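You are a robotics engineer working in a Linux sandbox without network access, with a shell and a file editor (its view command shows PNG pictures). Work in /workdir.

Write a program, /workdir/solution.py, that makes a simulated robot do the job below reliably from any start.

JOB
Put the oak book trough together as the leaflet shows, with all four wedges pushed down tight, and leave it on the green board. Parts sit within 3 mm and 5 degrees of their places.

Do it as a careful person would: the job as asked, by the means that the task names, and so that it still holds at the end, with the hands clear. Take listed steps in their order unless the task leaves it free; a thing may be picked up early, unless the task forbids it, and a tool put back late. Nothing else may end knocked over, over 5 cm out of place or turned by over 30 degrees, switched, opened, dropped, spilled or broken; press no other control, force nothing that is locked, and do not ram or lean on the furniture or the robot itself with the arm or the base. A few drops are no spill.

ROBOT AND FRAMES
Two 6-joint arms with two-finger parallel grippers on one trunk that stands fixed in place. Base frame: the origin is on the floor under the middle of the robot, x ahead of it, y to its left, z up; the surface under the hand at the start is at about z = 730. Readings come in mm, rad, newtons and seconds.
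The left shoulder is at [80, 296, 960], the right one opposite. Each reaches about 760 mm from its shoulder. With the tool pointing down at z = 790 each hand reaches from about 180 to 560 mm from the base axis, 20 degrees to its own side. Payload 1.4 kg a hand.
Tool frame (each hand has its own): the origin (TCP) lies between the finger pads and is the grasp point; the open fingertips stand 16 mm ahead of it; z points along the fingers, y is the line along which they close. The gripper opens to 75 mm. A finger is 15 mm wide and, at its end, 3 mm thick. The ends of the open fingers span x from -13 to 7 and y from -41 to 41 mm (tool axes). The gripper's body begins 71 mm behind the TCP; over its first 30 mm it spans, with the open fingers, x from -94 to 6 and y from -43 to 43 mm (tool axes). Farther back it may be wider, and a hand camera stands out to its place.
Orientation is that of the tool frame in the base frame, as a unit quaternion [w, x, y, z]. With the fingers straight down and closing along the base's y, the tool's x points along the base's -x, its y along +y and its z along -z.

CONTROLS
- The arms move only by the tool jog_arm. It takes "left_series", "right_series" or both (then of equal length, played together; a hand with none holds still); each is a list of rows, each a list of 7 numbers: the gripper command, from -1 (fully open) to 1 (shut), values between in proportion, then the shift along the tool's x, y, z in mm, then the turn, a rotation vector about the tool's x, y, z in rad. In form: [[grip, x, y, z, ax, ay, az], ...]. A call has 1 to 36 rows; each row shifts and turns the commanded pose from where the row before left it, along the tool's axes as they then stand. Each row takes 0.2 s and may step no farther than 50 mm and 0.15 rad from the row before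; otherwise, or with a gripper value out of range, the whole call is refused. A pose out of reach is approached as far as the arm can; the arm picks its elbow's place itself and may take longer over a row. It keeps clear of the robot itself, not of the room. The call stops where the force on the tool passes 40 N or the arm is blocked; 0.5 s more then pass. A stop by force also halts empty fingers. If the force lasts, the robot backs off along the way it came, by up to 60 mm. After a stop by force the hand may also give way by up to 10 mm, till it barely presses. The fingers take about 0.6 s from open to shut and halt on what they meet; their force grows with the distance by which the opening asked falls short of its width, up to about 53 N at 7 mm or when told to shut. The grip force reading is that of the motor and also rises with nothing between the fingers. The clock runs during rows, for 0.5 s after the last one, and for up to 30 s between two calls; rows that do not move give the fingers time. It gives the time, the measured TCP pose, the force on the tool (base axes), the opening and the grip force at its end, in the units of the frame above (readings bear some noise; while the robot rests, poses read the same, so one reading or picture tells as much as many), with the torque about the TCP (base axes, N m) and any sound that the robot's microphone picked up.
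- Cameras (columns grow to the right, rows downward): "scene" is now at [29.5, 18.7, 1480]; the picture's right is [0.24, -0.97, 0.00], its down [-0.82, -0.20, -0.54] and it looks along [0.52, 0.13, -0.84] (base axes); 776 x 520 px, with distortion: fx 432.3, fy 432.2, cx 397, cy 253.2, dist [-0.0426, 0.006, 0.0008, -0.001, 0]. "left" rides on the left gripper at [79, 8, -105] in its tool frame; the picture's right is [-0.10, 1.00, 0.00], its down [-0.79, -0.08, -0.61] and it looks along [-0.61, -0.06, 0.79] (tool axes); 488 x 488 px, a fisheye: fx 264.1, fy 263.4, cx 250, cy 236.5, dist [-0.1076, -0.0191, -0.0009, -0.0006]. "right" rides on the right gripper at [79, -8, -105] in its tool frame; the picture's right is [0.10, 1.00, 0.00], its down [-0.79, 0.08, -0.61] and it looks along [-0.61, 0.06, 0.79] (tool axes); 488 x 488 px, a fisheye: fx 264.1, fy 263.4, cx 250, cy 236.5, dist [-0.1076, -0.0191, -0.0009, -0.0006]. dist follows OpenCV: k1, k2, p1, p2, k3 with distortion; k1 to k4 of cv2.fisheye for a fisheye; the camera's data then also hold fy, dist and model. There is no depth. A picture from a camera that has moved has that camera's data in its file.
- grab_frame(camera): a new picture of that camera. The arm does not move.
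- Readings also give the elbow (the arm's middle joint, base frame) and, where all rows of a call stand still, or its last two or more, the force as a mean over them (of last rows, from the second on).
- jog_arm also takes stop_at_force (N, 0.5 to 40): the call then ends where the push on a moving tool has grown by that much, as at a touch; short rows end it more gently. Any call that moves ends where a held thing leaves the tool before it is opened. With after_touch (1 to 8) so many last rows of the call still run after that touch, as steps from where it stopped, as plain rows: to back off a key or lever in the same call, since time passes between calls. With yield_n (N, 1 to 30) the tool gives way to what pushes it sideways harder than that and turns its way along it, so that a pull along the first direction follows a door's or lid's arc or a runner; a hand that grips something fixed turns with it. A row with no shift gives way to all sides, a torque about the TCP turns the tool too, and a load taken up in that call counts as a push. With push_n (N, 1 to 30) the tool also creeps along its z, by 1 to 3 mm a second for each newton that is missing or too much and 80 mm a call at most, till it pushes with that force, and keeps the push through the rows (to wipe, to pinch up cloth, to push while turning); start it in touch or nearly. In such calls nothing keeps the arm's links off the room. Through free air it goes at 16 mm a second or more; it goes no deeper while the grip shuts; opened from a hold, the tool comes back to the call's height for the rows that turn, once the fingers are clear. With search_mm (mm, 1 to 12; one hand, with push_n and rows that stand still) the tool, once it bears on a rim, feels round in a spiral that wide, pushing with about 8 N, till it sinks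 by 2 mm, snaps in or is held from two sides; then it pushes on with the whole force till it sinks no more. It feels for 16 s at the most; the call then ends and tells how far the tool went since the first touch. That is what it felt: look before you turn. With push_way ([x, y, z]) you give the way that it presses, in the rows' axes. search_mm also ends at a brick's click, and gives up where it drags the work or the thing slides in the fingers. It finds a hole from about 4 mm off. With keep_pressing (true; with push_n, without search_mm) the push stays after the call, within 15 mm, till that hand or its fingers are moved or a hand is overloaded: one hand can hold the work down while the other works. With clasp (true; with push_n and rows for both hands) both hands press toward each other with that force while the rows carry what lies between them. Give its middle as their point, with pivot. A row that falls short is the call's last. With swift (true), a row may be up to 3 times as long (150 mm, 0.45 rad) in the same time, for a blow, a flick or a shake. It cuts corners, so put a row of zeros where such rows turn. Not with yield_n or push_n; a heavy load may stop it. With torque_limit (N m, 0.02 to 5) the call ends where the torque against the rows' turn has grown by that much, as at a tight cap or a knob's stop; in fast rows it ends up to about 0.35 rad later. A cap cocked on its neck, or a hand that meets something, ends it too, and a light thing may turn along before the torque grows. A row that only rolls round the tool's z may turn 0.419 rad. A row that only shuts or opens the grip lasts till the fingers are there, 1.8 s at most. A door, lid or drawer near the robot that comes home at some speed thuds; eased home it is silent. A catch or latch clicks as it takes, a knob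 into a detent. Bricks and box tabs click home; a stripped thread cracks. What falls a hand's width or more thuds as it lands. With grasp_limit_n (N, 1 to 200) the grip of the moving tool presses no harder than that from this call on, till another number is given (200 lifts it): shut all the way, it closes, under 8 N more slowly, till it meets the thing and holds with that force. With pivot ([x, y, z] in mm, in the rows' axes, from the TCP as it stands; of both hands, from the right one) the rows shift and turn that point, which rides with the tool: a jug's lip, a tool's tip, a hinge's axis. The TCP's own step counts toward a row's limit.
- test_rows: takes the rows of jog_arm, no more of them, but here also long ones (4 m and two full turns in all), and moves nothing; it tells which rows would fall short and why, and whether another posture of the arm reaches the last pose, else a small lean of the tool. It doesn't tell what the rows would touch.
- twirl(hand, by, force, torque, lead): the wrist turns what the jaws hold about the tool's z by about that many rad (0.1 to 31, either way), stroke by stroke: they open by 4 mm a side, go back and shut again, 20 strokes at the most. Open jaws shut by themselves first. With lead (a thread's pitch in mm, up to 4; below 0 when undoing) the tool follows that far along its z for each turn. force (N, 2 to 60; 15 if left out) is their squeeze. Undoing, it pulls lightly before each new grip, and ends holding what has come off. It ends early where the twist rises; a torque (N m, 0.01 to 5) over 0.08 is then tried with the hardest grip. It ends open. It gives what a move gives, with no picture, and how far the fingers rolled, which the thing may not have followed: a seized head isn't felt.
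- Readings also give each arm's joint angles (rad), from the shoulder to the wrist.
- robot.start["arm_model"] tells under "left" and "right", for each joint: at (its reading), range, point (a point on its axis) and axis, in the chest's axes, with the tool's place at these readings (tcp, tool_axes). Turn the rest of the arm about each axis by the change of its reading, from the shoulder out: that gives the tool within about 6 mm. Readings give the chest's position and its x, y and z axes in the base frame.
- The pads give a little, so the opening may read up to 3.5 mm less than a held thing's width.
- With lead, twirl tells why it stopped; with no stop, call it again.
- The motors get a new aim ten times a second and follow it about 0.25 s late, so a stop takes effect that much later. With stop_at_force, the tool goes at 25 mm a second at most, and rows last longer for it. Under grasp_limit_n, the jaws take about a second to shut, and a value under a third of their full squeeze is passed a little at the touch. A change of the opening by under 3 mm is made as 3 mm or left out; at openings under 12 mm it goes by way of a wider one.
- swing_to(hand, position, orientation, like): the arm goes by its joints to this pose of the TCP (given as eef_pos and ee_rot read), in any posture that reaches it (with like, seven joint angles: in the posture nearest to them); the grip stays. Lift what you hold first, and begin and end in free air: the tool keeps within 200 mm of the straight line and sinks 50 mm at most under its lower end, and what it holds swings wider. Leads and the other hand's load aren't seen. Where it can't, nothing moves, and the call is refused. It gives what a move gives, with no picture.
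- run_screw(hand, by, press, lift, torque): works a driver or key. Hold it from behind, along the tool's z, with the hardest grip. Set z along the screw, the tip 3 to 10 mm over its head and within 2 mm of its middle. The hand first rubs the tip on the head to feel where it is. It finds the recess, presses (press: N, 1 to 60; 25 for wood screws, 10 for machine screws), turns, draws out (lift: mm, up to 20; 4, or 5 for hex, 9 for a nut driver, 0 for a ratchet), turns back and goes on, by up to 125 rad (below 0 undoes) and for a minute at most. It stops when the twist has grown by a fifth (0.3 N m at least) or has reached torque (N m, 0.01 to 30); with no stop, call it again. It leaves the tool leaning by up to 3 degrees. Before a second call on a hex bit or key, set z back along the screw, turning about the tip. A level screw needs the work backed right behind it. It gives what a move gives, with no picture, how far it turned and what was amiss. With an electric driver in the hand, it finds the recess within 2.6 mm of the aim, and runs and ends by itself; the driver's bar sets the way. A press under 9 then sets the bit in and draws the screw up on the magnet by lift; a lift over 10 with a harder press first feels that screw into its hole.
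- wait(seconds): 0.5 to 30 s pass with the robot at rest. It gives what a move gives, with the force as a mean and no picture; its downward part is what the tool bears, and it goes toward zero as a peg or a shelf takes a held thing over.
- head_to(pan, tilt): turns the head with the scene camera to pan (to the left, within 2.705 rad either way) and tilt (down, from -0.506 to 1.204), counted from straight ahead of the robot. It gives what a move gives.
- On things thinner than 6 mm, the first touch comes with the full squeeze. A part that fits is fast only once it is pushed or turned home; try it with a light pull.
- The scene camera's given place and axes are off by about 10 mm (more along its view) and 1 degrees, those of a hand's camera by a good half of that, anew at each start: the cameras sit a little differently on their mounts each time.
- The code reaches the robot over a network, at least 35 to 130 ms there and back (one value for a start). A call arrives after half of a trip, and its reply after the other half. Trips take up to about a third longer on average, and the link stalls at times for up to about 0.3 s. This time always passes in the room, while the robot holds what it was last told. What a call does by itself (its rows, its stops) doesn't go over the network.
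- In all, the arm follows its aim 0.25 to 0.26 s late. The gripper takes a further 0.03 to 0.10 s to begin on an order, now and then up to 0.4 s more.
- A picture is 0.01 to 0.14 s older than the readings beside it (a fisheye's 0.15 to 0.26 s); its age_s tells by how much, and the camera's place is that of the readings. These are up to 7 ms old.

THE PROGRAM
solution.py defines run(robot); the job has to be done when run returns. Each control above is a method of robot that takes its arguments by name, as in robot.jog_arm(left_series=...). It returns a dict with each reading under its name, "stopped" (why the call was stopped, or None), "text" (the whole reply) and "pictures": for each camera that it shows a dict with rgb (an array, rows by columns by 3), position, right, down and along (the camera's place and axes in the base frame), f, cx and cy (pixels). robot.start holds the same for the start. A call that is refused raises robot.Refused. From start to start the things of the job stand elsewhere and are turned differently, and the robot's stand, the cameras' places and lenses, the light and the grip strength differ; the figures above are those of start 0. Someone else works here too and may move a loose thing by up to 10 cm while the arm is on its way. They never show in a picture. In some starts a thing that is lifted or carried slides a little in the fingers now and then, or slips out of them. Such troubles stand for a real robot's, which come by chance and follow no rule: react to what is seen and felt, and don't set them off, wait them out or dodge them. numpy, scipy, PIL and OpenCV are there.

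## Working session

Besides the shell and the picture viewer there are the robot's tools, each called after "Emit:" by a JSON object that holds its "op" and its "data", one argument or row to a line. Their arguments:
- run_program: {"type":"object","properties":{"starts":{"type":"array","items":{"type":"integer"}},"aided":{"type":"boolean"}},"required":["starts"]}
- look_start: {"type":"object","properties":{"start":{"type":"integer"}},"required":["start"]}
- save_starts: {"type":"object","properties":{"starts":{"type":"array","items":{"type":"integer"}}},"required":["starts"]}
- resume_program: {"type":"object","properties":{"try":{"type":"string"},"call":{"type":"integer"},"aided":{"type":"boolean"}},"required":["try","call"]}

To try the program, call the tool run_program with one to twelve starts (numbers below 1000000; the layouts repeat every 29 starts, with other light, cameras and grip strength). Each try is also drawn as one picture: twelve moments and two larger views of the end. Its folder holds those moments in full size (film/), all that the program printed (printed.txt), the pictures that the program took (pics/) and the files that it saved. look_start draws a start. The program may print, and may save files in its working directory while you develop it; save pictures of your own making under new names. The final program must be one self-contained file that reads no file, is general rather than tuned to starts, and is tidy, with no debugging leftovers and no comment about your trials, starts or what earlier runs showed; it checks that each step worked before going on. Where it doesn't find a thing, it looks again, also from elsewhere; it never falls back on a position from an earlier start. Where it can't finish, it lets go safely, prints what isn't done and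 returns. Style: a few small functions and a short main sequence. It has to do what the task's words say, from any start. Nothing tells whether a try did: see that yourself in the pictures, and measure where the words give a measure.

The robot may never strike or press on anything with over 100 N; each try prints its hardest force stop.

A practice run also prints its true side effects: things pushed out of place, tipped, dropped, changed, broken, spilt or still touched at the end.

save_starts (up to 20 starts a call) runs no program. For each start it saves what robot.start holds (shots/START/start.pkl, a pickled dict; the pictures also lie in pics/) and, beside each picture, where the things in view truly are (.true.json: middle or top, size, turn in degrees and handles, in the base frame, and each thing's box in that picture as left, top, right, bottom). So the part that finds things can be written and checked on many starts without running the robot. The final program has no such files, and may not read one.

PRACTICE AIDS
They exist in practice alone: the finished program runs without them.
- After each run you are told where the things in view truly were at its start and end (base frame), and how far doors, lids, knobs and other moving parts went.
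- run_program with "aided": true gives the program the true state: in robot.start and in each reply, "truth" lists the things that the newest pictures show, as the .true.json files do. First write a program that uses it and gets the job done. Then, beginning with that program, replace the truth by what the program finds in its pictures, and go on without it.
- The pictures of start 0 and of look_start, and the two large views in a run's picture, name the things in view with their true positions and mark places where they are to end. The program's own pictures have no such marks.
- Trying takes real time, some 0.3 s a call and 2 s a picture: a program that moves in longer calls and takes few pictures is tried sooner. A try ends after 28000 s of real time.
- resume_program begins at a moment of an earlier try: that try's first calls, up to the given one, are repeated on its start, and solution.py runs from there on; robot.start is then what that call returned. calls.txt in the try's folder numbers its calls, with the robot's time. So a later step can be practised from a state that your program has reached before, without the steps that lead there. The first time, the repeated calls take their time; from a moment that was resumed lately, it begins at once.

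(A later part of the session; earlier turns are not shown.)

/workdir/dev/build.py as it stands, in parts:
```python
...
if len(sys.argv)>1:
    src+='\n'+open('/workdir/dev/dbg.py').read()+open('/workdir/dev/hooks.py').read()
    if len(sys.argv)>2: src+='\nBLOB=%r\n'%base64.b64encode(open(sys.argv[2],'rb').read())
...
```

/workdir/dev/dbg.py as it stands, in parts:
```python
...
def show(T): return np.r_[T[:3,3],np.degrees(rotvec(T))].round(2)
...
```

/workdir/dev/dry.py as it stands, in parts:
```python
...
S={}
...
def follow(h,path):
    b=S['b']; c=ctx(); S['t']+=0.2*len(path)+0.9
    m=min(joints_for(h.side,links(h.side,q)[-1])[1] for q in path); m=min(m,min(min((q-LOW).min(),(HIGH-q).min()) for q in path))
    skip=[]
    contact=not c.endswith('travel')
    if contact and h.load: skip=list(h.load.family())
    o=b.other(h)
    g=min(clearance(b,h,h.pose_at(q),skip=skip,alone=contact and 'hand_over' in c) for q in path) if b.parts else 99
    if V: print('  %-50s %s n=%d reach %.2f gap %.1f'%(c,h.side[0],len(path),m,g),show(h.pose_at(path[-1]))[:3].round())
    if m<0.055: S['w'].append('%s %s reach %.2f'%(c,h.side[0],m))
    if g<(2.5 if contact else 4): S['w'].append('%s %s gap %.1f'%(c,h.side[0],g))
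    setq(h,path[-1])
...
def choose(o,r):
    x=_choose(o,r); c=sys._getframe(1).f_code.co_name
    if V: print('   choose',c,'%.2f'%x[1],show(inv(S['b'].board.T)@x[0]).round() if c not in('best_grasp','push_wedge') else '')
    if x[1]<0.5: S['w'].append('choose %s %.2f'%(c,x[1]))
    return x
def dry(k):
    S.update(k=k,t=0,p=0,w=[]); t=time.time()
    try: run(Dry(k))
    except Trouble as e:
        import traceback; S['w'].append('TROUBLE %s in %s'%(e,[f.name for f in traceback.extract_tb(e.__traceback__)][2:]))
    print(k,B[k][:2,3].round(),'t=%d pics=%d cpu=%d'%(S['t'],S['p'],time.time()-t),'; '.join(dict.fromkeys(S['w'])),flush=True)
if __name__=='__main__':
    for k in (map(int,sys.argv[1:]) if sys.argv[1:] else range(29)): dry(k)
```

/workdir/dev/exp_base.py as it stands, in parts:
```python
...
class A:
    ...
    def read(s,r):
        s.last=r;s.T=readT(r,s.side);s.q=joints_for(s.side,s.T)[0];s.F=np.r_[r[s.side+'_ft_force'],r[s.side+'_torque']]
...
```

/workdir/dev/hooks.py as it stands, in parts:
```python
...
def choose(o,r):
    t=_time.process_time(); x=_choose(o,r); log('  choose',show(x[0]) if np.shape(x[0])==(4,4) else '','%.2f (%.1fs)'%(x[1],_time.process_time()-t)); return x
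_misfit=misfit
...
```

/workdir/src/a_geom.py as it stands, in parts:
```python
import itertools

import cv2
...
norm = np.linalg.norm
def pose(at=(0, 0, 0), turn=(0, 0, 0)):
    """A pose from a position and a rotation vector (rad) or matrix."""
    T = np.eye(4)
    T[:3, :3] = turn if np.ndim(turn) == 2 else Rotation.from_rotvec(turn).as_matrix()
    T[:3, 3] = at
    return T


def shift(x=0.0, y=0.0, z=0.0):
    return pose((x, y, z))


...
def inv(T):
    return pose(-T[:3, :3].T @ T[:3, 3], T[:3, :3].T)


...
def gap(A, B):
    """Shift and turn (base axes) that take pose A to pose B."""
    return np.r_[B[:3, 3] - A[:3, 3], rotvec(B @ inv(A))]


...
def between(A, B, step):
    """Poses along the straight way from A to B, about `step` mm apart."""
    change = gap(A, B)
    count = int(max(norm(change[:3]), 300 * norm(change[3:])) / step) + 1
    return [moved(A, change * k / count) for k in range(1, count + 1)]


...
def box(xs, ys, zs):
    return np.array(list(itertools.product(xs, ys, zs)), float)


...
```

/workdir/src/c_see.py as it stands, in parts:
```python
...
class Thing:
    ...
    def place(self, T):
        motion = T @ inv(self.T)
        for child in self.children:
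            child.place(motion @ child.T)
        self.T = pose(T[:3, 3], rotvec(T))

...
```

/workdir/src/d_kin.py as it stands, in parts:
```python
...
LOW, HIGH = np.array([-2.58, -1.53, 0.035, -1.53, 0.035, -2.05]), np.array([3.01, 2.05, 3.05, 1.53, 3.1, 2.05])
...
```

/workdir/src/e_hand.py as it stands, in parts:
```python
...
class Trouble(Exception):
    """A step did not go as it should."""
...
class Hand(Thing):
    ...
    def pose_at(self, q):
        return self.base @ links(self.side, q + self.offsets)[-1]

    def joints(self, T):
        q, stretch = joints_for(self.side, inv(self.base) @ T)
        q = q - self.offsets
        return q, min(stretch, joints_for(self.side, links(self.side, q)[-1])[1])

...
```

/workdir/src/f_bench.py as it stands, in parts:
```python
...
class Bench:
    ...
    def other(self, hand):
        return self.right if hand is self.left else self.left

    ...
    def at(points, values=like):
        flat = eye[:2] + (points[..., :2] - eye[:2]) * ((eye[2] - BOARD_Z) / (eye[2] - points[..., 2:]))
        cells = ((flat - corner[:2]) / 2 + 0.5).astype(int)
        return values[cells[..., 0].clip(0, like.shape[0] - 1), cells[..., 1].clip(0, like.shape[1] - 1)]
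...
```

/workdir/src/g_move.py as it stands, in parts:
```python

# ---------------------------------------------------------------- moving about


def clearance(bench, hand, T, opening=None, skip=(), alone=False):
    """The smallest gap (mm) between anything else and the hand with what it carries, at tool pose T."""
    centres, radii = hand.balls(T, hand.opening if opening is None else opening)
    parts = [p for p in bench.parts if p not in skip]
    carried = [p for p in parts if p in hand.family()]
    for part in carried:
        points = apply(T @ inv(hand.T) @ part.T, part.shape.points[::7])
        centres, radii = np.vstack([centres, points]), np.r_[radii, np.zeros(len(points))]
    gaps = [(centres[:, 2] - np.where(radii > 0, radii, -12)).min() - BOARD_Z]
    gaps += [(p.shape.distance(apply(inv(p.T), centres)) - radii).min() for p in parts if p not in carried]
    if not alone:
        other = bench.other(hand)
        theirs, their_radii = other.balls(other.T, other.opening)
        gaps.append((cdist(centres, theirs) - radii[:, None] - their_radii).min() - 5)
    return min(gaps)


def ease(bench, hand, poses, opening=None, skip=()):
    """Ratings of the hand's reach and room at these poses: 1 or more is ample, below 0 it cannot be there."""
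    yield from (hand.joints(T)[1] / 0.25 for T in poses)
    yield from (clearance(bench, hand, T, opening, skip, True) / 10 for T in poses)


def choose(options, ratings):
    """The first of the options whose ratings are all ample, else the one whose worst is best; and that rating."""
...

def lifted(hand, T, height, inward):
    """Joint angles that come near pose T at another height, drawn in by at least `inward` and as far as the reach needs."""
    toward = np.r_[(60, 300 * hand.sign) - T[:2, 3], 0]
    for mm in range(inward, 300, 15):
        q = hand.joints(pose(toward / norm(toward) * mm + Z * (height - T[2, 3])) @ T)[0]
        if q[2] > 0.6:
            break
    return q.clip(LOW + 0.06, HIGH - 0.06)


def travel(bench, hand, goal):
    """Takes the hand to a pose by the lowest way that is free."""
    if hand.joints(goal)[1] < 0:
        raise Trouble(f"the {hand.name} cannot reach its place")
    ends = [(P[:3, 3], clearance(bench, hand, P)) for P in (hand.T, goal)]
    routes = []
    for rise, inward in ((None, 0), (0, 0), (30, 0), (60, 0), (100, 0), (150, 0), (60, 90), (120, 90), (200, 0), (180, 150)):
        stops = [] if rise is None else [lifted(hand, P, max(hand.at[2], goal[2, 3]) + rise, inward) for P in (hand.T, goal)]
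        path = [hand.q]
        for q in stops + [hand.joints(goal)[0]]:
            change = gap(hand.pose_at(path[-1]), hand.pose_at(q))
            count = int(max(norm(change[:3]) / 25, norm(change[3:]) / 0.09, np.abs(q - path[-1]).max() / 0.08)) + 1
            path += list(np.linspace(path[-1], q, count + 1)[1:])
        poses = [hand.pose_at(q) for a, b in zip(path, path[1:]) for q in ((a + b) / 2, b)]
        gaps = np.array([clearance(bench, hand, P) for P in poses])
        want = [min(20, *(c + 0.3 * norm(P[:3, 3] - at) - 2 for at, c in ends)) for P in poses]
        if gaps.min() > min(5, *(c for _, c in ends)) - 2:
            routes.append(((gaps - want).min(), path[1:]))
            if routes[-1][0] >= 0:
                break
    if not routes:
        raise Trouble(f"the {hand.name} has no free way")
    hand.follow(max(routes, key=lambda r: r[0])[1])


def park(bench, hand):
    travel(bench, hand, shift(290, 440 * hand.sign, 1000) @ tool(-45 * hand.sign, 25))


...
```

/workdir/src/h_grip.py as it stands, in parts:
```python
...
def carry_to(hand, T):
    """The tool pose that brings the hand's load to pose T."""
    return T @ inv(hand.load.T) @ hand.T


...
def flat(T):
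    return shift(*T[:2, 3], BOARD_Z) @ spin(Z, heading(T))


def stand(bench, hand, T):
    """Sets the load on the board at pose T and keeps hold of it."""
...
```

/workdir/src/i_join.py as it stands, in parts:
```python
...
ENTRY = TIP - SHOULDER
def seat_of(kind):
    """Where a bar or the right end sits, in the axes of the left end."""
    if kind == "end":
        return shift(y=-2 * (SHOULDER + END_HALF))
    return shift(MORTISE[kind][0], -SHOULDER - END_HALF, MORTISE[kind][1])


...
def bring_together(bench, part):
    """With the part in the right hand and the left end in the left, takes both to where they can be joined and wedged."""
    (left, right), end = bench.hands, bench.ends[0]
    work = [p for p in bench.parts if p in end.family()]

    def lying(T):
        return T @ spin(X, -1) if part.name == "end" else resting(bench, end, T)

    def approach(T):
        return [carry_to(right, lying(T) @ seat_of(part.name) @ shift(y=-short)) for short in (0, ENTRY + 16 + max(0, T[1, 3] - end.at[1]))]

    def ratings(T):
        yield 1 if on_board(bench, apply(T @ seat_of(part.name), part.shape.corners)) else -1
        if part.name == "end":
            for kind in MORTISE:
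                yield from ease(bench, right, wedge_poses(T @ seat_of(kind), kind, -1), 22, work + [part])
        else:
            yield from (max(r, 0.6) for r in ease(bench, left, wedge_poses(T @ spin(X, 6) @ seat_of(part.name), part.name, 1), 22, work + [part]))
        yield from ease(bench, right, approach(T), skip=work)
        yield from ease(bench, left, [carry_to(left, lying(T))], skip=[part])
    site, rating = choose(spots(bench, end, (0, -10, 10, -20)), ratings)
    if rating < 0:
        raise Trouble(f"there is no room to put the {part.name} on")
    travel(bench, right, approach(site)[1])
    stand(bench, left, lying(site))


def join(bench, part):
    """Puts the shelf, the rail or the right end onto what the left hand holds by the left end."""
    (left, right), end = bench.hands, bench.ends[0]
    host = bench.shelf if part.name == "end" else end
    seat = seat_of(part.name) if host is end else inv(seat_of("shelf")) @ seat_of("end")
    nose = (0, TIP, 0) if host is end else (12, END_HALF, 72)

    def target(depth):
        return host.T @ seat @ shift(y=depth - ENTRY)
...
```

```bash
cd /workdir; cat > /tmp/t.py <<'E'
import sys
sys.argv=['x','2','2']
src=open('/workdir/dev/dry.py').read().replace("if __name__=='__main__':","if 0:")
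exec(src)
_tr=travel
def travel(b,h,goal):
    try: _tr(b,h,goal)
    except Trouble:
        print('from',show(h.T),'to',show(goal),clearance(b,h,h.T),clearance(b,h,goal))
        for p in b.parts: print(p.name,show(p.T),p.parent.name if p.parent else None)
        for P in between(h.T,goal,15)+between(h.T,shift(z=100)@h.T,15):
            print(show(P)[:3],[(p.name[:2],round(clearance(b,h,P,skip=[q for q in b.parts if q is not p and q is not h.load],alone=True))) for p in b.parts],round(clearance(b,h,P)))
        raise
for k in (2,0): dry(k)
E
python3 /tmp/t.py
```

```text
from [ 333.45    6.17  796.   -105.11  103.3    38.26] to [ 492.25   -0.21  831.32 -110.64   91.21   47.36] 27.58038739835098 6.569252739279433
shelf [437.65  88.56 766.79   6.33   0.61  10.99] end
rail [333.02  31.17 787.    -0.     0.     1.  ] right hand
end [434.87 212.92 741.     6.33   0.61  10.99] left hand
end [ 472.27 -211.44  740.      0.      0.      1.  ] None
block [ 398.59 -287.74  740.     -0.     -0.    -23.  ] None
wedge [411.7  222.06 745.78   3.14   0.3   11.  ] shelf
wedge [ 380.18 -279.92  745.     -0.     -0.    -23.  ] block
wedge [ 417.   -295.55  745.     -0.     -0.    -23.  ] block
wedge [ 453.82 -311.18  745.     -0.     -0.    -23.  ] block
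[347.89   5.59 799.21] [('sh', 36), ('ra', 39), ('en', 16), ('en', 39), ('bl', 39), ('we', 39), ('we', 39), ('we', 39), ('we', 39)] 16
[362.32   5.01 802.42] [('sh', 25), ('ra', 42), ('en', 5), ('en', 42), ('bl', 42), ('we', 42), ('we', 42), ('we', 42), ('we', 42)] 5
[376.76   4.43 805.63] [('sh', 14), ('ra', 44), ('en', -6), ('en', 44), ('bl', 44), ('we', 39), ('we', 44), ('we', 44), ('we', 44)] -6
[391.2    3.85 808.84] [('sh', 7), ('ra', 46), ('en', -7), ('en', 46), ('bl', 46), ('we', 28), ('we', 46), ('we', 46), ('we', 46)] -7
[405.63   3.27 812.06] [('sh', 6), ('ra', 49), ('en', -6), ('en', 49), ('bl', 49), ('we', 17), ('we', 49), ('we', 49), ('we', 49)] -6
[420.07   2.69 815.27] [('sh', 10), ('ra', 51), ('en', -4), ('en', 51), ('bl', 51), ('we', 16), ('we', 51), ('we', 51), ('we', 51)] -4
[434.5    2.11 818.48] [('sh', 15), ('ra', 54), ('en', -1), ('en', 54), ('bl', 54), ('we', 18), ('we', 54), ('we', 54), ('we', 54)] -1
[448.94   1.53 821.69] [('sh', 20), ('ra', 56), ('en', 2), ('en', 53), ('bl', 56), ('we', 23), ('we', 56), ('we', 56), ('we', 56)] -2
[463.37   0.95 824.9 ] [('sh', 25), ('ra', 58), ('en', 5), ('en', 53), ('bl', 58), ('we', 28), ('we', 58), ('we', 58), ('we', 58)] -1
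[477.81   0.37 828.11] [('sh', 30), ('ra', 61), ('en', 8), ('en', 52), ('bl', 61), ('we', 34), ('we', 61), ('we', 61), ('we', 61)] 1
[492.25  -0.21 831.32] [('sh', 35), ('ra', 63), ('en', 11), ('en', 51), ('bl', 63), ('we', 40), ('we', 63), ('we', 63), ('we', 63)] 7
[333.45   6.17 810.29] [('sh', 48), ('ra', 51), ('en', 28), ('en', 51), ('bl', 51), ('we', 51), ('we', 51), ('we', 51), ('we', 51)] 28
[333.45   6.17 824.57] [('sh', 48), ('ra', 66), ('en', 28), ('en', 60), ('bl', 66), ('we', 66), ('we', 66), ('we', 66), ('we', 66)] 28
[333.45   6.17 838.86] [('sh', 48), ('ra', 80), ('en', 28), ('en', 67), ('bl', 80), ('we', 73), ('we', 80), ('we', 80), ('we', 80)] 27
[333.45   6.17 853.14] [('sh', 48), ('ra', 94), ('en', 35), ('en', 72), ('bl', 93), ('we', 73), ('we', 94), ('we', 94), ('we', 94)] 16
[333.45   6.17 867.43] [('sh', 57), ('ra', 108), ('en', 45), ('en', 73), ('bl', 93), ('we', 79), ('we', 107), ('we', 108), ('we', 108)] 8
[333.45   6.17 881.71] [('sh', 66), ('ra', 123), ('en', 56), ('en', 77), ('bl', 96), ('we', 89), ('we', 116), ('we', 123), ('we', 123)] 4
[333.45   6.17 896.  ] [('sh', 81), ('ra', 137), ('en', 66), ('en', 86), ('bl', 105), ('we', 99), ('we', 126), ('we', 137), ('we', 137)] -3
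2 [438.  33.] t=295 pics=64 cpu=6 join/release r gap -8.4; fasten/draw_wedge/take r gap 1.2; fasten/set_wedge/release l gap -8.1; TROUBLE the right hand has no free way in ['join', 'bring_together', 'travel', 'travel']
from [ 327.94  141.35  796.   -106.13  102.49   38.63] to [ 443.24   96.19  831.32 -111.59   90.36   47.77] 11.027683277486403 -2.12413929647606
shelf [438.6  187.8  766.79   6.27   1.22  21.98] end
rail [327.06 166.34 787.     0.    -0.     2.  ] right hand
end [412.14 309.34 741.     6.27   1.22  21.98] left hand
end [470.53 -73.8  740.     0.     0.     2.  ] None
block [ 443.69 -164.8   740.      0.      0.      2.  ] None
wedge [387.66 313.89 745.78   3.11   0.6   21.99] shelf
wedge [ 423.7  -165.49  745.      0.      0.      2.  ] block
wedge [ 463.68 -164.1   745.      0.      0.      2.  ] block
wedge [ 503.65 -162.7   745.      0.      0.      2.  ] block
[340.75 136.33 799.92] [('sh', 24), ('ra', 40), ('en', 4), ('en', 40), ('bl', 40), ('we', 37), ('we', 40), ('we', 40), ('we', 40)] 4
[353.56 131.32 803.85] [('sh', 16), ('ra', 43), ('en', -4), ('en', 43), ('bl', 43), ('we', 30), ('we', 43), ('we', 43), ('we', 43)] -4
[366.37 126.3  807.77] [('sh', 9), ('ra', 46), ('en', -7), ('en', 43), ('bl', 46), ('we', 24), ('we', 46), ('we', 46), ('we', 46)] -7
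[379.18 121.28 811.7 ] [('sh', 7), ('ra', 49), ('en', -7), ('en', 37), ('bl', 49), ('we', 17), ('we', 49), ('we', 49), ('we', 49)] -7
[391.99 116.26 815.62] [('sh', 8), ('ra', 51), ('en', -8), ('en', 32), ('bl', 51), ('we', 11), ('we', 51), ('we', 51), ('we', 51)] -8
[404.81 111.25 819.55] [('sh', 14), ('ra', 54), ('en', -6), ('en', 27), ('bl', 54), ('we', 7), ('we', 54), ('we', 54), ('we', 54)] -6
[417.62 106.23 823.47] [('sh', 21), ('ra', 57), ('en', -8), ('en', 21), ('bl', 57), ('we', 13), ('we', 57), ('we', 57), ('we', 57)] -8
[430.43 101.21 827.4 ] [('sh', 27), ('ra', 60), ('en', -7), ('en', 16), ('bl', 60), ('we', 23), ('we', 60), ('we', 60), ('we', 60)] -7
[443.24  96.19 831.32] [('sh', 33), ('ra', 63), ('en', 2), ('en', 11), ('bl', 63), ('we', 33), ('we', 63), ('we', 63), ('we', 63)] -2
[327.94 141.35 810.29] [('sh', 31), ('ra', 51), ('en', 11), ('en', 51), ('bl', 51), ('we', 44), ('we', 51), ('we', 51), ('we', 51)] 11
[327.94 141.35 824.57] [('sh', 31), ('ra', 66), ('en', 12), ('en', 60), ('bl', 66), ('we', 44), ('we', 66), ('we', 66), ('we', 66)] 12
[327.94 141.35 838.86] [('sh', 32), ('ra', 80), ('en', 14), ('en', 67), ('bl', 80), ('we', 44), ('we', 80), ('we', 80), ('we', 80)] 14
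[327.94 141.35 853.14] [('sh', 37), ('ra', 94), ('en', 20), ('en', 72), ('bl', 94), ('we', 47), ('we', 94), ('we', 94), ('we', 94)] 16
[327.94 141.35 867.43] [('sh', 46), ('ra', 108), ('en', 29), ('en', 73), ('bl', 108), ('we', 57), ('we', 108), ('we', 108), ('we', 108)] 12
[327.94 141.35 881.71] [('sh', 61), ('ra', 123), ('en', 38), ('en', 77), ('bl', 123), ('we', 67), ('we', 123), ('we', 123), ('we', 123)] 3
[327.94 141.35 896.  ] [('sh', 75), ('ra', 137), ('en', 46), ('en', 86), ('bl', 137), ('we', 77), ('we', 137), ('we', 137), ('we', 137)] -4
0 [432. 170.] t=273 pics=59 cpu=7 choose best_grasp 0.42; join/release r gap -8.4; fasten/draw_wedge/take r gap 1.2; fasten/set_wedge/release l gap -8.1; TROUBLE the right hand has no free way in ['join', 'bring_together', 'travel', 'travel']
```

```bash
cd /workdir; python3 - <<'E'
s=open('src/g_move.py').read()
s=s.replace("""    for rise, inward in ((None, 0), (0, 0), (30, 0), (60, 0), (100, 0), (150, 0), (60, 90), (120, 90), (200, 0), (180, 150)):
        stops = [] if rise is None else [lifted(hand, P, max(hand.at[2], goal[2, 3]) + rise, inward) for P in (hand.T, goal)]
""","""    for rise, inward, aside in DETOURS:
        height = max(hand.at[2], goal[2, 3]) + (rise or 0)
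        stops = [] if rise is None else [lifted(hand, shift(y=aside * hand.sign) @ P, height, inward) for P in (hand.T, goal)]
""")
s=s.replace("""# ---------------------------------------------------------------- moving about

""","""# ---------------------------------------------------------------- moving about

# Ways round: so many mm up, in toward the shoulder and out to the hand's own side.
DETOURS = [(None, 0, 0), (0, 0, 0), (30, 0, 0), (60, 0, 0), (15, 0, 50), (100, 0, 0), (50, 0, 60), (150, 0, 0),
           (60, 90, 0), (120, 90, 0), (80, 0, 120), (200, 0, 0), (180, 150, 0)]

""")
open('src/g_move.py','w').write(s)
s=open('src/i_join.py').read()
s=s.replace("""    def approach(T):
        return [carry_to(right, lying(T) @ seat_of(part.name) @ shift(y=-short)) for short in (0, ENTRY + 16 + max(0, T[1, 3] - end.at[1]))]
""","""    def approach(T, *shorts):
        return [carry_to(right, lying(T) @ seat_of(part.name) @ shift(y=-short)) for short in shorts]
""")
s=s.replace("""ease(bench, right, approach(T), skip=work)""","""ease(bench, right, approach(T, 0, ENTRY + 16), skip=work)""")
s=s.replace("""    travel(bench, right, approach(site)[1])
    stand(bench, left, lying(site))
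""","""    waits = approach(site, *range(int(ENTRY) + 16, 260, 20))
    travel(bench, right, choose(waits, lambda T: [right.joints(T)[1] / 0.15, clearance(bench, right, T) / 15])[0])
    stand(bench, left, lying(site))
""")
open('src/i_join.py','w').write(s)
s=open('dev/dry.py').read()
s=s.replace("""    if g<(2.5 if contact else 4): S""","""    if g<(2.5 if contact else 4) and not (c.endswith('release') and len(path)==1) and not c.endswith('draw_wedge/take'): S""")
open('dev/dry.py','w').write(s)
E
cat > dev/dryall.sh <<'E'
cd /workdir
python3 dev/dry.py 0 1 2 3 4 5 6 7 8 9 10 11 12 13 14 > /tmp/d1.txt 2>&1 &  python3 dev/dry.py 15 16 17 18 19 20 21 22 23 24 25 26 27 28 > /tmp/d2.txt 2>&1; wait; cat /tmp/d1.txt /tmp/d2.txt
E
time bash dev/dryall.sh
```

```text
0 [432. 170.] t=273 pics=59 cpu=9 choose best_grasp 0.42; choose bring_together 0.19; TROUBLE the right hand has no free way in ['join', 'bring_together', 'travel']
1 [445. -56.] t=802 pics=174 cpu=10 
2 [438.  33.] t=296 pics=64 cpu=6 TROUBLE the right hand has no free way in ['join', 'bring_together', 'travel']
3 [432.  81.] t=295 pics=64 cpu=6 choose bring_together 0.44; TROUBLE the right hand has no free way in ['join', 'bring_together', 'travel']
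4 [444. -24.] t=800 pics=174 cpu=11 
5 [437. -40.] t=803 pics=174 cpu=10 
6 [397. 122.] t=298 pics=64 cpu=9 TROUBLE the right hand has no free way in ['join', 'bring_together', 'travel']
7 [435.   4.] t=811 pics=176 cpu=11 
8 [532.  78.] t=852 pics=183 cpu=16 choose best_grasp -0.57
9 [424. 134.] t=269 pics=59 cpu=7 TROUBLE the right hand has no free way in ['join', 'bring_together', 'travel']
10 [437.  39.] t=297 pics=64 cpu=7 TROUBLE the right hand has no free way in ['join', 'bring_together', 'travel']
11 [530. 100.] t=334 pics=71 cpu=13 choose best_grasp -0.70; join/fetch/take/travel l reach 0.05; join/fetch/take/travel r reach 0.05; TROUBLE the right hand has no free way in ['join', 'bring_together', 'travel']
12 [442. -38.] t=801 pics=174 cpu=12 
13 [433.  46.] t=296 pics=64 cpu=6 TROUBLE the right hand has no free way in ['join', 'bring_together', 'travel']
14 [436. 107.] t=776 pics=169 cpu=14 
15 [382.  92.] t=298 pics=64 cpu=7 TROUBLE the right hand has no free way in ['join', 'bring_together', 'travel']
16 [483.   5.] t=795 pics=174 cpu=11 choose bring_together -0.01; join/bring_together/travel r gap -0.2
17 [527. 102.] t=336 pics=71 cpu=14 choose best_grasp -0.66; join/fetch/take/travel r reach 0.05; TROUBLE the right hand has no free way in ['join', 'bring_together', 'travel']
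18 [475.  84.] t=800 pics=174 cpu=13 choose bring_together -0.24; join/bring_together/travel r gap -3.8; join/bring_together/stand/lift l gap 1.6; join/bring_together/stand/travel l gap 2.0
19 [440. 127.] t=790 pics=169 cpu=14 
20 [393.   1.] t=810 pics=174 cpu=12 
21 [481.  29.] t=799 pics=174 cpu=11 
22 [492. -42.] t=800 pics=176 cpu=10 
23 [526. 162.] t=336 pics=71 cpu=12 choose best_grasp -1.28; choose fetch 0.25; choose best_grasp 0.25; join/fetch/take r gap -10.1; join/fetch/take r gap -10.0; join/fetch/take r gap -4.5; choose bring_together 0.39; join/fetch/take/travel l gap 2.9; join/fetch/take l gap 2.5; TROUBLE the right hand has no free way in ['join', 'bring_together', 'travel']
24 [431. 126.] t=779 pics=167 cpu=14 join/fetch/take/travel r reach 0.04
25 [481. -55.] t=803 pics=176 cpu=10 
26 [526. 117.] t=339 pics=73 cpu=14 choose best_grasp -0.68; join/fetch/take/travel l reach 0.04; join/fetch/park/travel l reach 0.05; TROUBLE the right hand has no free way in ['join', 'bring_together', 'travel']
27 [392.  64.] t=298 pics=64 cpu=7 TROUBLE the right hand has no free way in ['join', 'bring_together', 'travel']
28 [435.   4.] t=811 pics=176 cpu=12 
real	2m47.966s
user	5m18.800s
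sys	0m0.674s
```

```bash
cd /workdir; cat > /tmp/t.py <<'E'
import sys
ks=list(map(int,sys.argv[1:]))
sys.argv=['x','2','2']
src=open('/workdir/dev/dry.py').read().replace("if __name__=='__main__':","if 0:")
exec(src)
_tr=travel
def travel(b,h,goal):
    try: _tr(b,h,goal)
    except Trouble:
        bench,hand=b,h
        print('from',show(h.T),'to',show(goal),clearance(b,h,h.T),clearance(b,h,goal))
        for p in b.parts[:5]: print(p.name,show(p.T),p.parent.name if p.parent else None)
        print(show(b.other(h).T))
        for rise, inward, aside in DETOURS:
            height = max(hand.at[2], goal[2, 3]) + (rise or 0)
            stops = [] if rise is None else [lifted(hand, shift(y=aside * hand.sign) @ P, height, inward) for P in (hand.T, goal)]
            path = [hand.q]
            for q in stops + [hand.joints(goal)[0]]:
                path += list(np.linspace(path[-1], q, 11)[1:])
            g=[clearance(b,h,h.pose_at(q)) for q in path]; i=np.argmin(g); P=h.pose_at(path[i])
            print((rise,inward,aside),i,show(P)[:3],[(p.name[:2],round(clearance(b,h,P,skip=[q for q in b.parts if q is not p and q is not h.load],alone=True))) for p in b.parts[:6]],round(g[i]))
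        raise
for k in ks: dry(k)
E
python3 /tmp/t.py 2 0
```

```text
from [ 333.45    6.17  796.   -105.11  103.3    38.26] to [ 496.04  -19.72  829.11 -110.64   91.21   47.36] 27.58038739835098 23.049031522499607
shelf [437.65  88.56 766.79   6.33   0.61  10.99] end
rail [333.02  31.17 787.    -0.     0.     1.  ] right hand
end [434.87 212.92 741.     6.33   0.61  10.99] left hand
end [ 472.27 -211.44  740.      0.      0.      1.  ] None
block [ 398.59 -287.74  740.     -0.     -0.    -23.  ] None
[419.27 198.84 838.39 -11.4  144.85  12.41]
(None, 0, 0) 4 [404.95   8.98 807.58] [('sh', -3), ('ra', 47), ('en', -9), ('en', 47), ('bl', 47), ('we', 17)] -9
(0, 0, 0) 14 [403.89   8.29 831.6 ] [('sh', 20), ('ra', 71), ('en', -9), ('en', 62), ('bl', 71), ('we', 19)] -9
(30, 0, 0) 17 [452.94  -1.29 862.6 ] [('sh', 58), ('ra', 99), ('en', 2), ('en', 51), ('bl', 99), ('we', 49)] -3
(60, 0, 0) 14 [404.12   8.44 895.03] [('sh', 83), ('ra', 134), ('en', 31), ('en', 62), ('bl', 127), ('we', 69)] -16
(15, 0, 50) 20 [496.04 -69.72 844.11] [('sh', 55), ('ra', 76), ('en', 76), ('en', -18), ('bl', 76), ('we', 76)] -18
(100, 0, 0) 15 [421.99   6.89 937.73] [('sh', 128), ('ra', 176), ('en', 53), ('en', 71), ('bl', 142), ('we', 114)] -26
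(50, 0, 60) 23 [497.48 -61.99 863.99] [('sh', 74), ('ra', 96), ('en', 68), ('en', -10), ('bl', 96), ('we', 96)] -10
(150, 0, 0) 13 [383.43   6.27 986.93] [('sh', 173), ('ra', 227), ('en', 109), ('en', 112), ('bl', 185), ('we', 151)] -41
(60, 90, 0) 23 [446.36 -53.27 874.76] [('sh', 83), ('ra', 107), ('en', 49), ('en', 1), ('bl', 94), ('we', 101)] 1
(120, 90, 0) 5 [312.8  -21.19 879.43] [('sh', 73), ('ra', 120), ('en', 73), ('en', 88), ('bl', 88), ('we', 107)] -10
(80, 0, 120) 26 [501.82 -69.13 860.06] [('sh', 70), ('ra', 92), ('en', 77), ('en', -13), ('bl', 92), ('we', 92)] -13
(200, 0, 0) 12 [ 362.78    2.86 1033.73] [('sh', 220), ('ra', 274), ('en', 154), ('en', 156), ('bl', 232), ('we', 198)] -32
(180, 150, 0) 4 [313.95 -27.07 894.97] [('sh', 83), ('ra', 136), ('en', 85), ('en', 95), ('bl', 104), ('we', 118)] -5
2 [438.  33.] t=296 pics=64 cpu=7 TROUBLE the right hand has no free way in ['join', 'bring_together', 'travel', 'travel']
from [ 327.94  141.35  796.   -106.13  102.49   38.63] to [ 449.47  105.14  831.32 -101.93   98.44   43.64] 11.027683277486403 2.7897447345774253
shelf [438.6  187.8  766.79   6.27   1.22  21.98] end
rail [327.06 166.34 787.     0.    -0.     2.  ] right hand
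end [412.14 309.34 741.     6.27   1.22  21.98] left hand
end [470.53 -73.8  740.     0.     0.     2.  ] None
block [ 443.69 -164.8   740.      0.      0.      2.  ] None
[399.51 292.55 838.39 -25.34 143.75  16.73]
(None, 0, 0) 8 [425.93 116.06 823.64] [('sh', 21), ('ra', 57), ('en', -9), ('en', 29), ('bl', 57), ('we', 16)] -9
(0, 0, 0) 18 [425.66 115.82 831.36] [('sh', 28), ('ra', 65), ('en', -9), ('en', 28), ('bl', 65), ('we', 21)] -9
(30, 0, 0) 19 [437.63 110.7  861.4 ] [('sh', 61), ('ra', 94), ('en', -8), ('en', 23), ('bl', 94), ('we', 51)] -8
(60, 0, 0) 15 [389.31 128.67 891.73] [('sh', 81), ('ra', 128), ('en', 16), ('en', 57), ('bl', 128), ('we', 63)] -16
(15, 0, 50) 22 [450.15  65.08 843.5 ] [('sh', 49), ('ra', 75), ('en', 39), ('en', -22), ('bl', 69), ('we', 71)] -22
(100, 0, 0) 14 [377.17 132.2  931.98] [('sh', 119), ('ra', 170), ('en', 48), ('en', 75), ('bl', 139), ('we', 98)] -30
(50, 0, 60) 25 [451.32  75.23 857.03] [('sh', 61), ('ra', 89), ('en', 28), ('en', -13), ('bl', 79), ('we', 73)] -13
(150, 0, 0) 13 [365.28 135.62 982.45] [('sh', 167), ('ra', 221), ('en', 89), ('en', 120), ('bl', 187), ('we', 147)] -47
(60, 90, 0) 11 [291.59  63.53 891.45] [('sh', 84), ('ra', 132), ('en', 88), ('en', 101), ('bl', 99), ('we', 122)] -18
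(120, 90, 0) 24 [416.63  69.   908.88] [('sh', 112), ('ra', 141), ('en', 37), ('en', 26), ('bl', 103), ('we', 102)] -15
(80, 0, 120) 27 [454.97  68.68 856.77] [('sh', 62), ('ra', 89), ('en', 36), ('en', -16), ('bl', 73), ('we', 78)] -16
(200, 0, 0) 12 [ 348.84  131.92 1031.11] [('sh', 213), ('ra', 271), ('en', 134), ('en', 162), ('bl', 229), ('we', 194)] -45
(180, 150, 0) 25 [408.75  57.05 935.32] [('sh', 139), ('ra', 167), ('en', 65), ('en', 48), ('bl', 125), ('we', 128)] -15
0 [432. 170.] t=273 pics=59 cpu=8 choose best_grasp 0.42; choose bring_together 0.19; TROUBLE the right hand has no free way in ['join', 'bring_together', 'travel', 'travel']
```

```bash
cd /workdir; python3 - <<'E'
s=open('src/g_move.py').read()
a=s.index("# Ways round:"); b=s.index("def clearance")
s=s[:a]+"""DETOURS = sorted(box((0, -50, -120), (0, 45, 110), (0, 30, 70, 120, 190)), key=norm)


"""+s[b:]
a=s.index("def lifted"); b=s.index("def park")
s=s[:a]+'''def detours(hand, T):
    """Joint angles at pose T and round it: nearer to the robot, out to the hand's own side and higher up."""
    around = [hand.joints(pose(offset * (1, hand.sign, 1)) @ T)[0] for offset in DETOURS]
    return around[:1] + [q.clip(LOW + (0.1, 0.1, 0.55, 0.1, 0.1, 0.1), HIGH - 0.1) for q in around[1:]]


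def leg(hand, start, end):
    """Joint angles from one posture to another, a row's step apart."""
    change = gap(hand.pose_at(start), hand.pose_at(end))
    count = int(max(norm(change[:3]) / 25, norm(change[3:]) / 0.09, np.abs(end - start).max() / 0.08) + 0.99)
    return list(np.linspace(start, end, count + 1)[1:])


def travel(bench, hand, goal):
    """Takes the hand to a pose by the shortest way that is free."""
    if hand.joints(goal)[1] < 0:
        raise Trouble(f"the {hand.name} cannot reach its place")
    ends = [(P[:3, 3], clearance(bench, hand, P)) for P in (hand.T, goal)]
    least = min(5, *(room for _, room in ends)) - 3

    def rate(start, end):
        path = [start] + leg(hand, start, end)
        for P in sorted((hand.pose_at(q) for a, b in zip(path, path[1:]) for q in ((a + b) / 2, b)), key=lambda P: P[0, 3] % 7):
            wanted = min(20, *(room + 0.3 * norm(P[:3, 3] - at) - 2 for at, room in ends))
            yield (clearance(bench, hand, P) - least) / (wanted - least)
    outs, ins = ([(q, min(rate(around[0], q), default=1), hand.pose_at(q)[:3, 3]) for q in around]
                 for around in (detours(hand, hand.T), detours(hand, goal)))
    routes = sorted(itertools.product(outs, ins), key=lambda r: norm(np.diff([hand.at, r[0][2], r[1][2], goal[:3, 3]], axis=0), axis=1).sum())
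    (out, back), rating = choose(routes, lambda r: itertools.chain([r[0][1], r[1][1]], rate(r[0][0], r[1][0])))
    if rating < 0:
        raise Trouble(f"the {hand.name} has no free way")
    stops = hand.q, out[0], back[0], ins[0][0]
    hand.follow([q for start, end in zip(stops, stops[1:]) for q in leg(hand, start, end)] or [hand.q])


def make_way(bench, hand, goal):
    """Moves the hand aside where the other hand, with its load, would come too near it at that goal."""
    other = bench.other(hand)
    now = other.T

    def ratings(q):
        for T in (goal, now):
            other.place(T)
            room = clearance(bench, hand, hand.pose_at(q))
            other.place(now)
            yield room / 20
    travel(bench, hand, hand.pose_at(choose(detours(hand, hand.T), ratings)[0]))


'''+s[b:]
open('src/g_move.py','w').write(s)
s=open('src/i_join.py').read()
a=s.index("    waits = approach"); b=s.index("def join")
s=s[:a]+"""    make_way(bench, right, carry_to(left, lying(site)))
    stand(bench, left, lying(site))
    travel(bench, right, approach(flat(end.T), ENTRY + 16)[0])


"""+s[b:]
open('src/i_join.py','w').write(s)
s=open('dev/dry.py').read()
s=s.replace("if c not in('best_grasp','push_wedge') else ''","if np.shape(x[0])==(4,4) and c not in('best_grasp','push_wedge') else ''") if 0 else s
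s=s.replace("""show(inv(S['b'].board.T)@x[0]).round() if c not in('best_grasp','push_wedge') else '')""","""show(inv(S['b'].board.T)@x[0]).round() if c not in('best_grasp','push_wedge','travel','make_way') else '')""")
open('dev/dry.py','w').write(s)
s=open('dev/hooks.py').read()
s=s.replace("show(x[0]) if np.shape(x[0])==(4,4) else ''","sys._getframe(1).f_code.co_name,show(x[0]) if isinstance(x[0],np.ndarray) and x[0].shape==(4,4) else ''")
open('dev/hooks.py','w').write(s)
E
time python3 dev/dry.py 2 0
```

```text
2 [438.  33.] t=801 pics=176 cpu=85 join/bring_together/travel r reach 0.04
0 [432. 170.] t=756 pics=166 cpu=83 choose best_grasp 0.42; choose travel 0.43; join/bring_together/travel r reach 0.04
real	2m49.919s
user	2m45.337s
sys	0m2.571s
```

```bash
cd /workdir; python3 - <<'E'
s=open('src/g_move.py').read()
a=s.index("    def rate(start, end):"); b=s.index("def make_way")
s=s[:a]+'''    stops = detours(hand, hand.T) + detours(hand, goal)
    places, last = np.array([hand.pose_at(q)[:3, 3] for q in stops]), len(DETOURS)

    def rate(i, j):
        path = [stops[i]] + leg(hand, stops[i], stops[j])
        halves = [q for a, b in zip(path, path[1:]) for q in ((a + b) / 2, b)]
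        for P in map(hand.pose_at, halves[2::5] + halves):
            wanted = min(20, *(room + 0.3 * norm(P[:3, 3] - at) - 2 for at, room in ends))
            yield (clearance(bench, hand, P) - least) / (wanted - least)
    worst = functools.cache(lambda i, j: min(rate(i, j), default=1))
    routes = sorted(([0, i, last + j, last] for i in range(last) for j in range(last)), key=lambda r: norm(np.diff(places[r], axis=0), axis=1).sum())
    route, rating = choose(routes, lambda r: itertools.chain([worst(*r[:2]), worst(*r[2:])], rate(*r[1:3])))
    if rating < 0:
        raise Trouble(f"the {hand.name} has no free way")
    hand.follow([q for i, j in zip(route, route[1:]) for q in leg(hand, stops[i], stops[j])] or [hand.q])


'''+s[b:]
s=s.replace("0.55, 0.1, 0.1","0.62, 0.1, 0.1").replace("""for _, room in ends)) - 3

    stops""","""for _, room in ends)) - 3
    stops""")
open('src/g_move.py','w').write(s)
s=open('src/a_geom.py').read()
s=s.replace("import itertools\n","import functools\nimport itertools\n")
open('src/a_geom.py','w').write(s)
E
python3 --version; time python3 dev/dry.py 2 0;  python3 -m cProfile -s cumtime dev/dry.py 2 2 | head -40 | cut -c1-130
```

```text
Python 3.13.15
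2 [438.  33.] t=802 pics=176 cpu=21 
0 [432. 170.] t=753 pics=166 cpu=23 choose best_grasp 0.42; choose travel 0.37
2 [438.  33.] t=802 pics=176 cpu=27 
2 [438.  33.] t=802 pics=176 cpu=26 
         31890439 function calls (30761361 primitive calls) in 54.171 seconds

   Ordered by: cumulative time

   ncalls  tottime  percall  cumtime  percall filename:lineno(function)
    406/1    0.006    0.000   54.182   54.182 {built-in method builtins.exec}
        1    0.000    0.000   54.182   54.182 dry.py:1(<module>)
        2    0.000    0.000   53.430   26.715 dry.py:64(dry)
        2    0.000    0.000   53.426   26.713 z_main:23(run)
       74    0.011    0.000   43.859    0.593 g_move.py:60(travel)
      120    0.001    0.000   39.120    0.326 dry.py:59(choose)
      120    0.052    0.000   39.119    0.326 g_move.py:31(choose)
    25276    2.784    0.000   37.934    0.002 g_move.py:8(clearance)
    21702    0.170    0.000   35.894    0.002 g_move.py:69(rate)
        8    0.001    0.000   32.476    4.060 j_wedge.py:126(fasten)
        6    0.000    0.000   18.972    3.162 i_join.py:78(join)
       28    0.010    0.000   18.824    0.672 h_grip.py:29(take)
    47914    1.711    0.000   18.424    0.000 e_hand.py:156(balls)
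170988/129422    0.075    0.000   17.918    0.000 {built-in method builtins.min}
        8    0.001    0.000   14.110    1.764 j_wedge.py:41(draw_wedge)
     4752    0.016    0.000   13.443    0.003 g_move.py:77(<lambda>)
      696    0.001    0.000   13.427    0.019 g_move.py:75(<lambda>)
        6    0.004    0.001   13.346    2.224 i_join.py:50(bring_together)
  1450021    8.613    0.000   12.910    0.000 a_geom.py:16(pose)
    95080    2.053    0.000   11.268    0.000 d_kin.py:17(links)
        8    0.003    0.000   10.265    1.283 j_wedge.py:89(set_wedge)
       22    0.000    0.000    8.811    0.400 h_grip.py:127(fetch)
   203186    2.189    0.000    7.680    0.000 a_geom.py:103(distance)
  1321834    5.876    0.000    5.876    0.000 {method 'reduce' of 'numpy.ufunc' objects}
      474    0.008    0.000    4.904    0.010 dry.py:19(follow)
        4    0.006    0.001    4.611    1.153 j_wedge.py:74(hand_over)
    73112    2.227    0.000    4.238    0.000 d_kin.py:26(joints_for)
   249848    0.136    0.000    4.227    0.000 {method 'max' of 'numpy.ndarray' objects}
    33374    0.109    0.000    4.172    0.000 e_hand.py:44(pose_at)
   249900    0.078    0.000    4.092    0.000 _methods.py:41(_amax)
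    22638    0.101    0.000    4.068    0.000 distance.py:2793(cdist)
     2864    0.010    0.000    3.982    0.001 dry.py:26(<genexpr>)
    22638    3.920    0.000    3.920    0.000 {built-in method scipy.spatial._distance_pybind.cdist_euclidean}
real	0m45.824s
user	0m45.263s
sys	0m0.176s
```

```bash
cd /workdir; time bash dev/dryall.sh
```

```text
0 [432. 170.] t=753 pics=166 cpu=24 choose best_grasp 0.42; choose travel 0.37
1 [445. -56.] t=797 pics=174 cpu=20 
2 [438.  33.] t=802 pics=176 cpu=21 
3 [432.  81.] t=303 pics=67 cpu=14 choose travel -0.15; TROUBLE the right hand has no free way in ['join', 'bring_together', 'travel']
4 [444. -24.] t=797 pics=174 cpu=18 choose travel 0.37
5 [437. -40.] t=797 pics=174 cpu=20 
6 [397. 122.] t=304 pics=67 cpu=16 choose travel -0.27; TROUBLE the right hand has no free way in ['join', 'bring_together', 'travel']
7 [435.   4.] t=801 pics=176 cpu=23 
8 [532.  78.] t=846 pics=183 cpu=23 choose best_grasp -0.57
9 [424. 134.] t=753 pics=164 cpu=21 choose travel 0.38
10 [437.  39.] t=802 pics=176 cpu=19 choose travel 0.31
11 [530. 100.] t=839 pics=183 cpu=30 choose best_grasp -0.70
12 [442. -38.] t=794 pics=174 cpu=17 
13 [433.  46.] t=798 pics=174 cpu=20 
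14 [436. 107.] t=775 pics=169 cpu=22 choose travel 0.25
15 [382.  92.] t=803 pics=174 cpu=26 choose travel 0.41; choose travel 0.29
16 [483.   5.] t=791 pics=174 cpu=18 
17 [527. 102.] t=839 pics=183 cpu=33 choose best_grasp -0.66
18 [475.  84.] t=799 pics=174 cpu=26 choose travel 0.26; choose travel 0.14
19 [440. 127.] t=780 pics=169 cpu=21 
20 [393.   1.] t=799 pics=174 cpu=25 
21 [481.  29.] t=796 pics=174 cpu=17 
22 [492. -42.] t=795 pics=176 cpu=18 choose travel 0.46
23 [526. 162.] t=817 pics=176 cpu=23 choose best_grasp -1.28; choose fetch 0.25; choose best_grasp 0.25; join/fetch/take r gap -10.1; join/fetch/take r gap -10.0; join/fetch/take r gap -4.5; join/fetch/take/travel l gap 2.9; join/fetch/take l gap 2.5
24 [431. 126.] t=769 pics=167 cpu=18 
25 [481. -55.] t=799 pics=176 cpu=17 
26 [526. 117.] t=847 pics=183 cpu=31 choose best_grasp -0.68
27 [392.  64.] t=799 pics=174 cpu=21 choose travel 0.32
28 [435.   4.] t=801 pics=176 cpu=22 
real	5m23.820s
user	10m33.186s
sys	0m1.130s
```

```bash
cd /workdir; cat > /tmp/t.py <<'E'
import sys
ks=list(map(int,sys.argv[1:]))
sys.argv=['x','2','2']
src=open('/workdir/dev/dry.py').read().replace("if __name__=='__main__':","if 0:")
exec(src)
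_tr=travel
def rep(b,h,P): return [(p.name[:2],round(clearance(b,h,P,skip=[q for q in b.parts if q is not p and q is not h.load],alone=True))) for p in b.parts[:6]],round(clearance(b,h,P))
def travel(b,h,goal):
    if sys._getframe(1).f_code.co_name=='bring_together':
        bench,hand=b,h
        print('from',show(h.T),rep(b,h,h.T),'\nto',show(goal),rep(b,h,goal))
        for p in b.parts[:5]: print(p.name,show(inv(b.board.T)@p.T),p.parent.name if p.parent else None)
        print(show(b.other(h).T))
    _tr(b,h,goal)
for k in ks: dry(k)
E
python3 /tmp/t.py 3 18 & python3 dev/dry.py 23 | head -40 | cut -c1-150; wait
```

```text
   choose best_grasp -1.28 
   choose best_grasp 0.76 
   choose travel 1.00 
  join/fetch/take/travel                             l n=19 reach 0.19 gap 35.4 [561. 220. 814.]
  join/fetch/take                                    l n=4 reach 0.20 gap 8.5 [561. 201. 782.]
  join/fetch/take                                    l n=1 reach 0.23 gap 8.5 [561. 200. 780.]
  join/fetch/take                                    l n=2 reach 0.24 gap 8.5 [561. 188. 761.]
  join/fetch/take                                    l n=1 reach 0.24 gap 8.5 [561. 187. 758.]
   choose fetch 0.25 [-30. -40.   9.   0.   0.   0.]
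  join/fetch/put_down/stand/lift                     l n=2 reach 0.24 gap 16.6 [561. 187. 766.]
   choose travel 0.96 
  join/fetch/put_down/stand/travel                   l n=7 reach 0.29 gap 19.0 [496. 147. 765.]
  join/fetch/put_down/stand                          l n=3 reach 0.65 gap 13.6 [496. 147. 759.]
  join/fetch/put_down/stand                          l n=1 reach 0.65 gap 12.6 [496. 147. 758.]
  join/fetch/put_down/release                        l n=1 reach 0.65 gap 12.0 [496. 147. 758.]
  join/fetch/put_down/release                        l n=4 reach 0.64 gap 8.5 [496. 170. 797.]
   choose travel 1.00 
  join/fetch/park/travel                             l n=16 reach 0.18 gap 23.8 [ 290.  440. 1000.]
   choose best_grasp 0.25 
   choose travel 1.00 
  join/fetch/take/travel                             r n=25 reach 0.16 gap 13.4 [496.  40. 814.]
  join/fetch/take                                    r n=4 reach 0.13 gap -10.1 [496.  58. 782.]
  join/fetch/take                                    r n=1 reach 0.13 gap -10.0 [496.  60. 780.]
  join/fetch/take                                    r n=2 reach 0.09 gap -4.5 [496.  70. 761.]
  join/fetch/take                                    r n=1 reach 0.09 gap 2.5 [496.  72. 758.]
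  join/lift                                          r n=4 reach 0.07 gap 2.5 [496.  72. 783.]
   choose best_grasp 1.00 
   choose travel 1.00 
  join/fetch/take/travel                             l n=16 reach 0.24 gap 32.7 [501. 407. 891.]
  join/fetch/take                                    l n=4 reach 0.92 gap 14.0 [522. 407. 861.]
  join/fetch/take                                    l n=1 reach 0.92 gap 14.0 [524. 407. 858.]
  join/fetch/take                                    l n=2 reach 0.88 gap 14.0 [536. 407. 840.]
  join/fetch/take                                    l n=1 reach 0.87 gap 14.0 [538. 407. 838.]
   choose bring_together 0.59 [ 15.  80.   0.   0.   0. -10.]
   choose make_way 1.00 
   choose travel 1.00 
  join/bring_together/make_way/travel                r n=8 reach 0.10 gap 7.2 [446.  27. 853.]
  join/bring_together/stand/lift                     l n=2 reach 0.86 gap 96.9 [538. 407. 846.]
   choose travel 0.95 
  join/bring_together/stand/travel                   l n=7 reach 0.88 gap 14.5 [523. 245. 845.]
from [ 347.     11.    853.   -110.4   110.4    29.58] ([('sh', 107), ('ra', 51), ('en', 20), ('en', 38), ('bl', 104), ('we', 107)], 20) 
to [ 448.48    6.6   788.2  -120.7   101.28   32.34] ([('sh', 42), ('ra', 42), ('en', 16), ('en', 21), ('bl', 42), ('we', 42)], 16)
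shelf [-85. -45. 104.   0.  -0.  -0.] right hand
rail [-105.    0.   22.    0.    0.    0.] None
end [  0. 140.   0.   0.  -0.  10.] left hand
end [  30. -245.    0.    0.    0.    0.] None
block [   0. -335.    0.    0.    0.    0.] None
[414.27 217.87 838.   -12.64 144.53   3.99]
from [ 277.     56.    796.   -104.09  104.09   37.89] ([('sh', 37), ('ra', 37), ('en', 37), ('en', 37), ('bl', 37), ('we', 37)], 37) 
to [ 485.67    6.79  831.32 -109.69   92.04   46.96] ([('sh', 36), ('ra', 63), ('en', 16), ('en', 11), ('bl', 63), ('we', 55)], 11)
shelf [-29.38  15.56  26.79   6.33   0.55   9.99] end
rail [-155.   -0.   47.   -0.    0.   -0.] right hand
end [-29.99 139.95   1.     6.33   0.55   9.99] left hand
end [  30. -245.    0.    0.    0.    0.] None
block [ -30. -300.   -0.   -0.    0.   -8.] None
[386.17 207.15 838.39 -10.13 144.9   12.02]
3 [432.  81.] t=303 pics=67 cpu=14 choose travel -0.15; TROUBLE the right hand has no free way in ['join', 'bring_together', 'travel', 'travel']
from [ 460.43  -50.39  903.   -105.11  103.3    38.26] ([('sh', 157), ('ra', 101), ('en', 72), ('en', 20), ('bl', 115), ('we', 93)], 20) 
to [ 477.78    9.64  788.2  -115.05   94.84   41.87] ([('sh', 42), ('ra', 42), ('en', 16), ('en', 13), ('bl', 42), ('we', 42)], 13)
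shelf [ -16.91 -109.11  154.     -0.      0.     -0.  ] right hand
rail [-105.    0.   22.    0.    0.    0.] None
end [-15. 140.  -0.   0.   0.  10.] left hand
end [  30. -245.    0.    0.    0.    0.] None
block [  -0. -335.    0.    0.    0.    0.] None
[439.89 220.28 838.   -13.91 144.43   4.38]
from [ 370.45  -52.83  826.   -105.11  103.3    38.26] ([('sh', 20), ('ra', 67), ('en', 59), ('en', 58), ('bl', 35), ('we', 67)], 20) 
to [ 484.96    9.95  831.32 -110.64   91.21   47.36] ([('sh', 36), ('ra', 63), ('en', 16), ('en', 11), ('bl', 61), ('we', 55)], 11)
shelf [-74.38  15.56  26.79   6.33   0.55   9.99] end
rail [-106.92 -109.98   77.      0.      0.     -0.  ] right hand
end [-74.99 139.95   1.     6.33   0.55   9.99] left hand
end [  30. -245.    0.    0.    0.    0.] None
block [ -30. -300.   -0.   -0.    0.   -8.] None
[381.98 208.54 838.39 -11.4  144.85  12.41]
from [ 491.27 -160.75  846.     -1.27  145.      0.4 ] ([('sh', 20), ('ra', 20), ('en', 20), ('en', 20), ('bl', 20), ('we', 20)], 20) 
to [384.92 -83.84 843.36  -1.66 144.98  -0.87] ([('sh', 16), ('ra', 16), ('en', 17), ('en', 17), ('bl', 17), ('we', 17)], 16)
shelf [-96.    21.7   41.27  -1.    -0.     0.  ] end
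rail [-29.8   22.86 107.76  -1.     0.     0.  ] end
end [-75. 140.   0.  -1.   0.  -0.] left hand
end [  30. -245.    8.   -0.    0.   -0.] right hand
block [ -30. -300.   -0.   -0.    0.   -8.] None
[379.54 224.07 837.99  -1.66 144.98  -0.87]
18 [475.  84.] t=799 pics=174 cpu=26 choose travel 0.26; choose travel 0.14Traceback (most recent call last):
  File "/workdir/dev/dry.py", line 71, in <module>
    for k in (map(int,sys.argv[1:]) if sys.argv[1:] else range(29)): dry(k)
                                                                     ~~~^^^
  File "/workdir/dev/dry.py", line 66, in dry
    try: run(Dry(k))
         ~~~^^^^^^^^
  File "z_main", line 31, in run
    Hand.follow=follow
            ^^^^^^^^^^
  File "/workdir/src/i_join.py", line 87, in join
    fetch(bench, right, part)
    ~~~~~^^^^^^^^^^^^^^^^^^^^
  File "/workdir/src/h_grip.py", line 142, in fetch
    take(bench, hand, part, grasp)
    ~~~~^^^^^^^^^^^^^^^^^^^^^^^^^^
  File "/workdir/src/h_grip.py", line 42, in take
    hand.settle(goal, 3 if back else 1 if part.name == "wedge" else 1.5)
    ~~~~~~~~~~~^^^^^^^^^^^^^^^^^^^^^^^^^^^^^^^^^^^^^^^^^^^^^^^^^^^^^^^^^
  File "/workdir/dev/dry.py", line 32, in settle
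    def settle(h,T,*a,**k): S['t']+=2; follow(h,[h.joints(T)[0]])
                                       ~~~~~~^^^^^^^^^^^^^^^^^^^^
  File "/workdir/dev/dry.py", line 27, in follow
    if V: print('  %-50s %s n=%d reach %.2f gap %.1f'%(c,h.side[0],len(path),m,g),show(h.pose_at(path[-1]))[:3].round())
          ~~~~~^^^^^^^^^^^^^^^^^^^^^^^^^^^^^^^^^^^^^^^^^^^^^^^^^^^^^^^^^^^^^^^^^^^^^^^^^^^^^^^^^^^^^^^^^^^^^^^^^^^^^^^^^
BrokenPipeError: [Errno 32] Broken pipe
```

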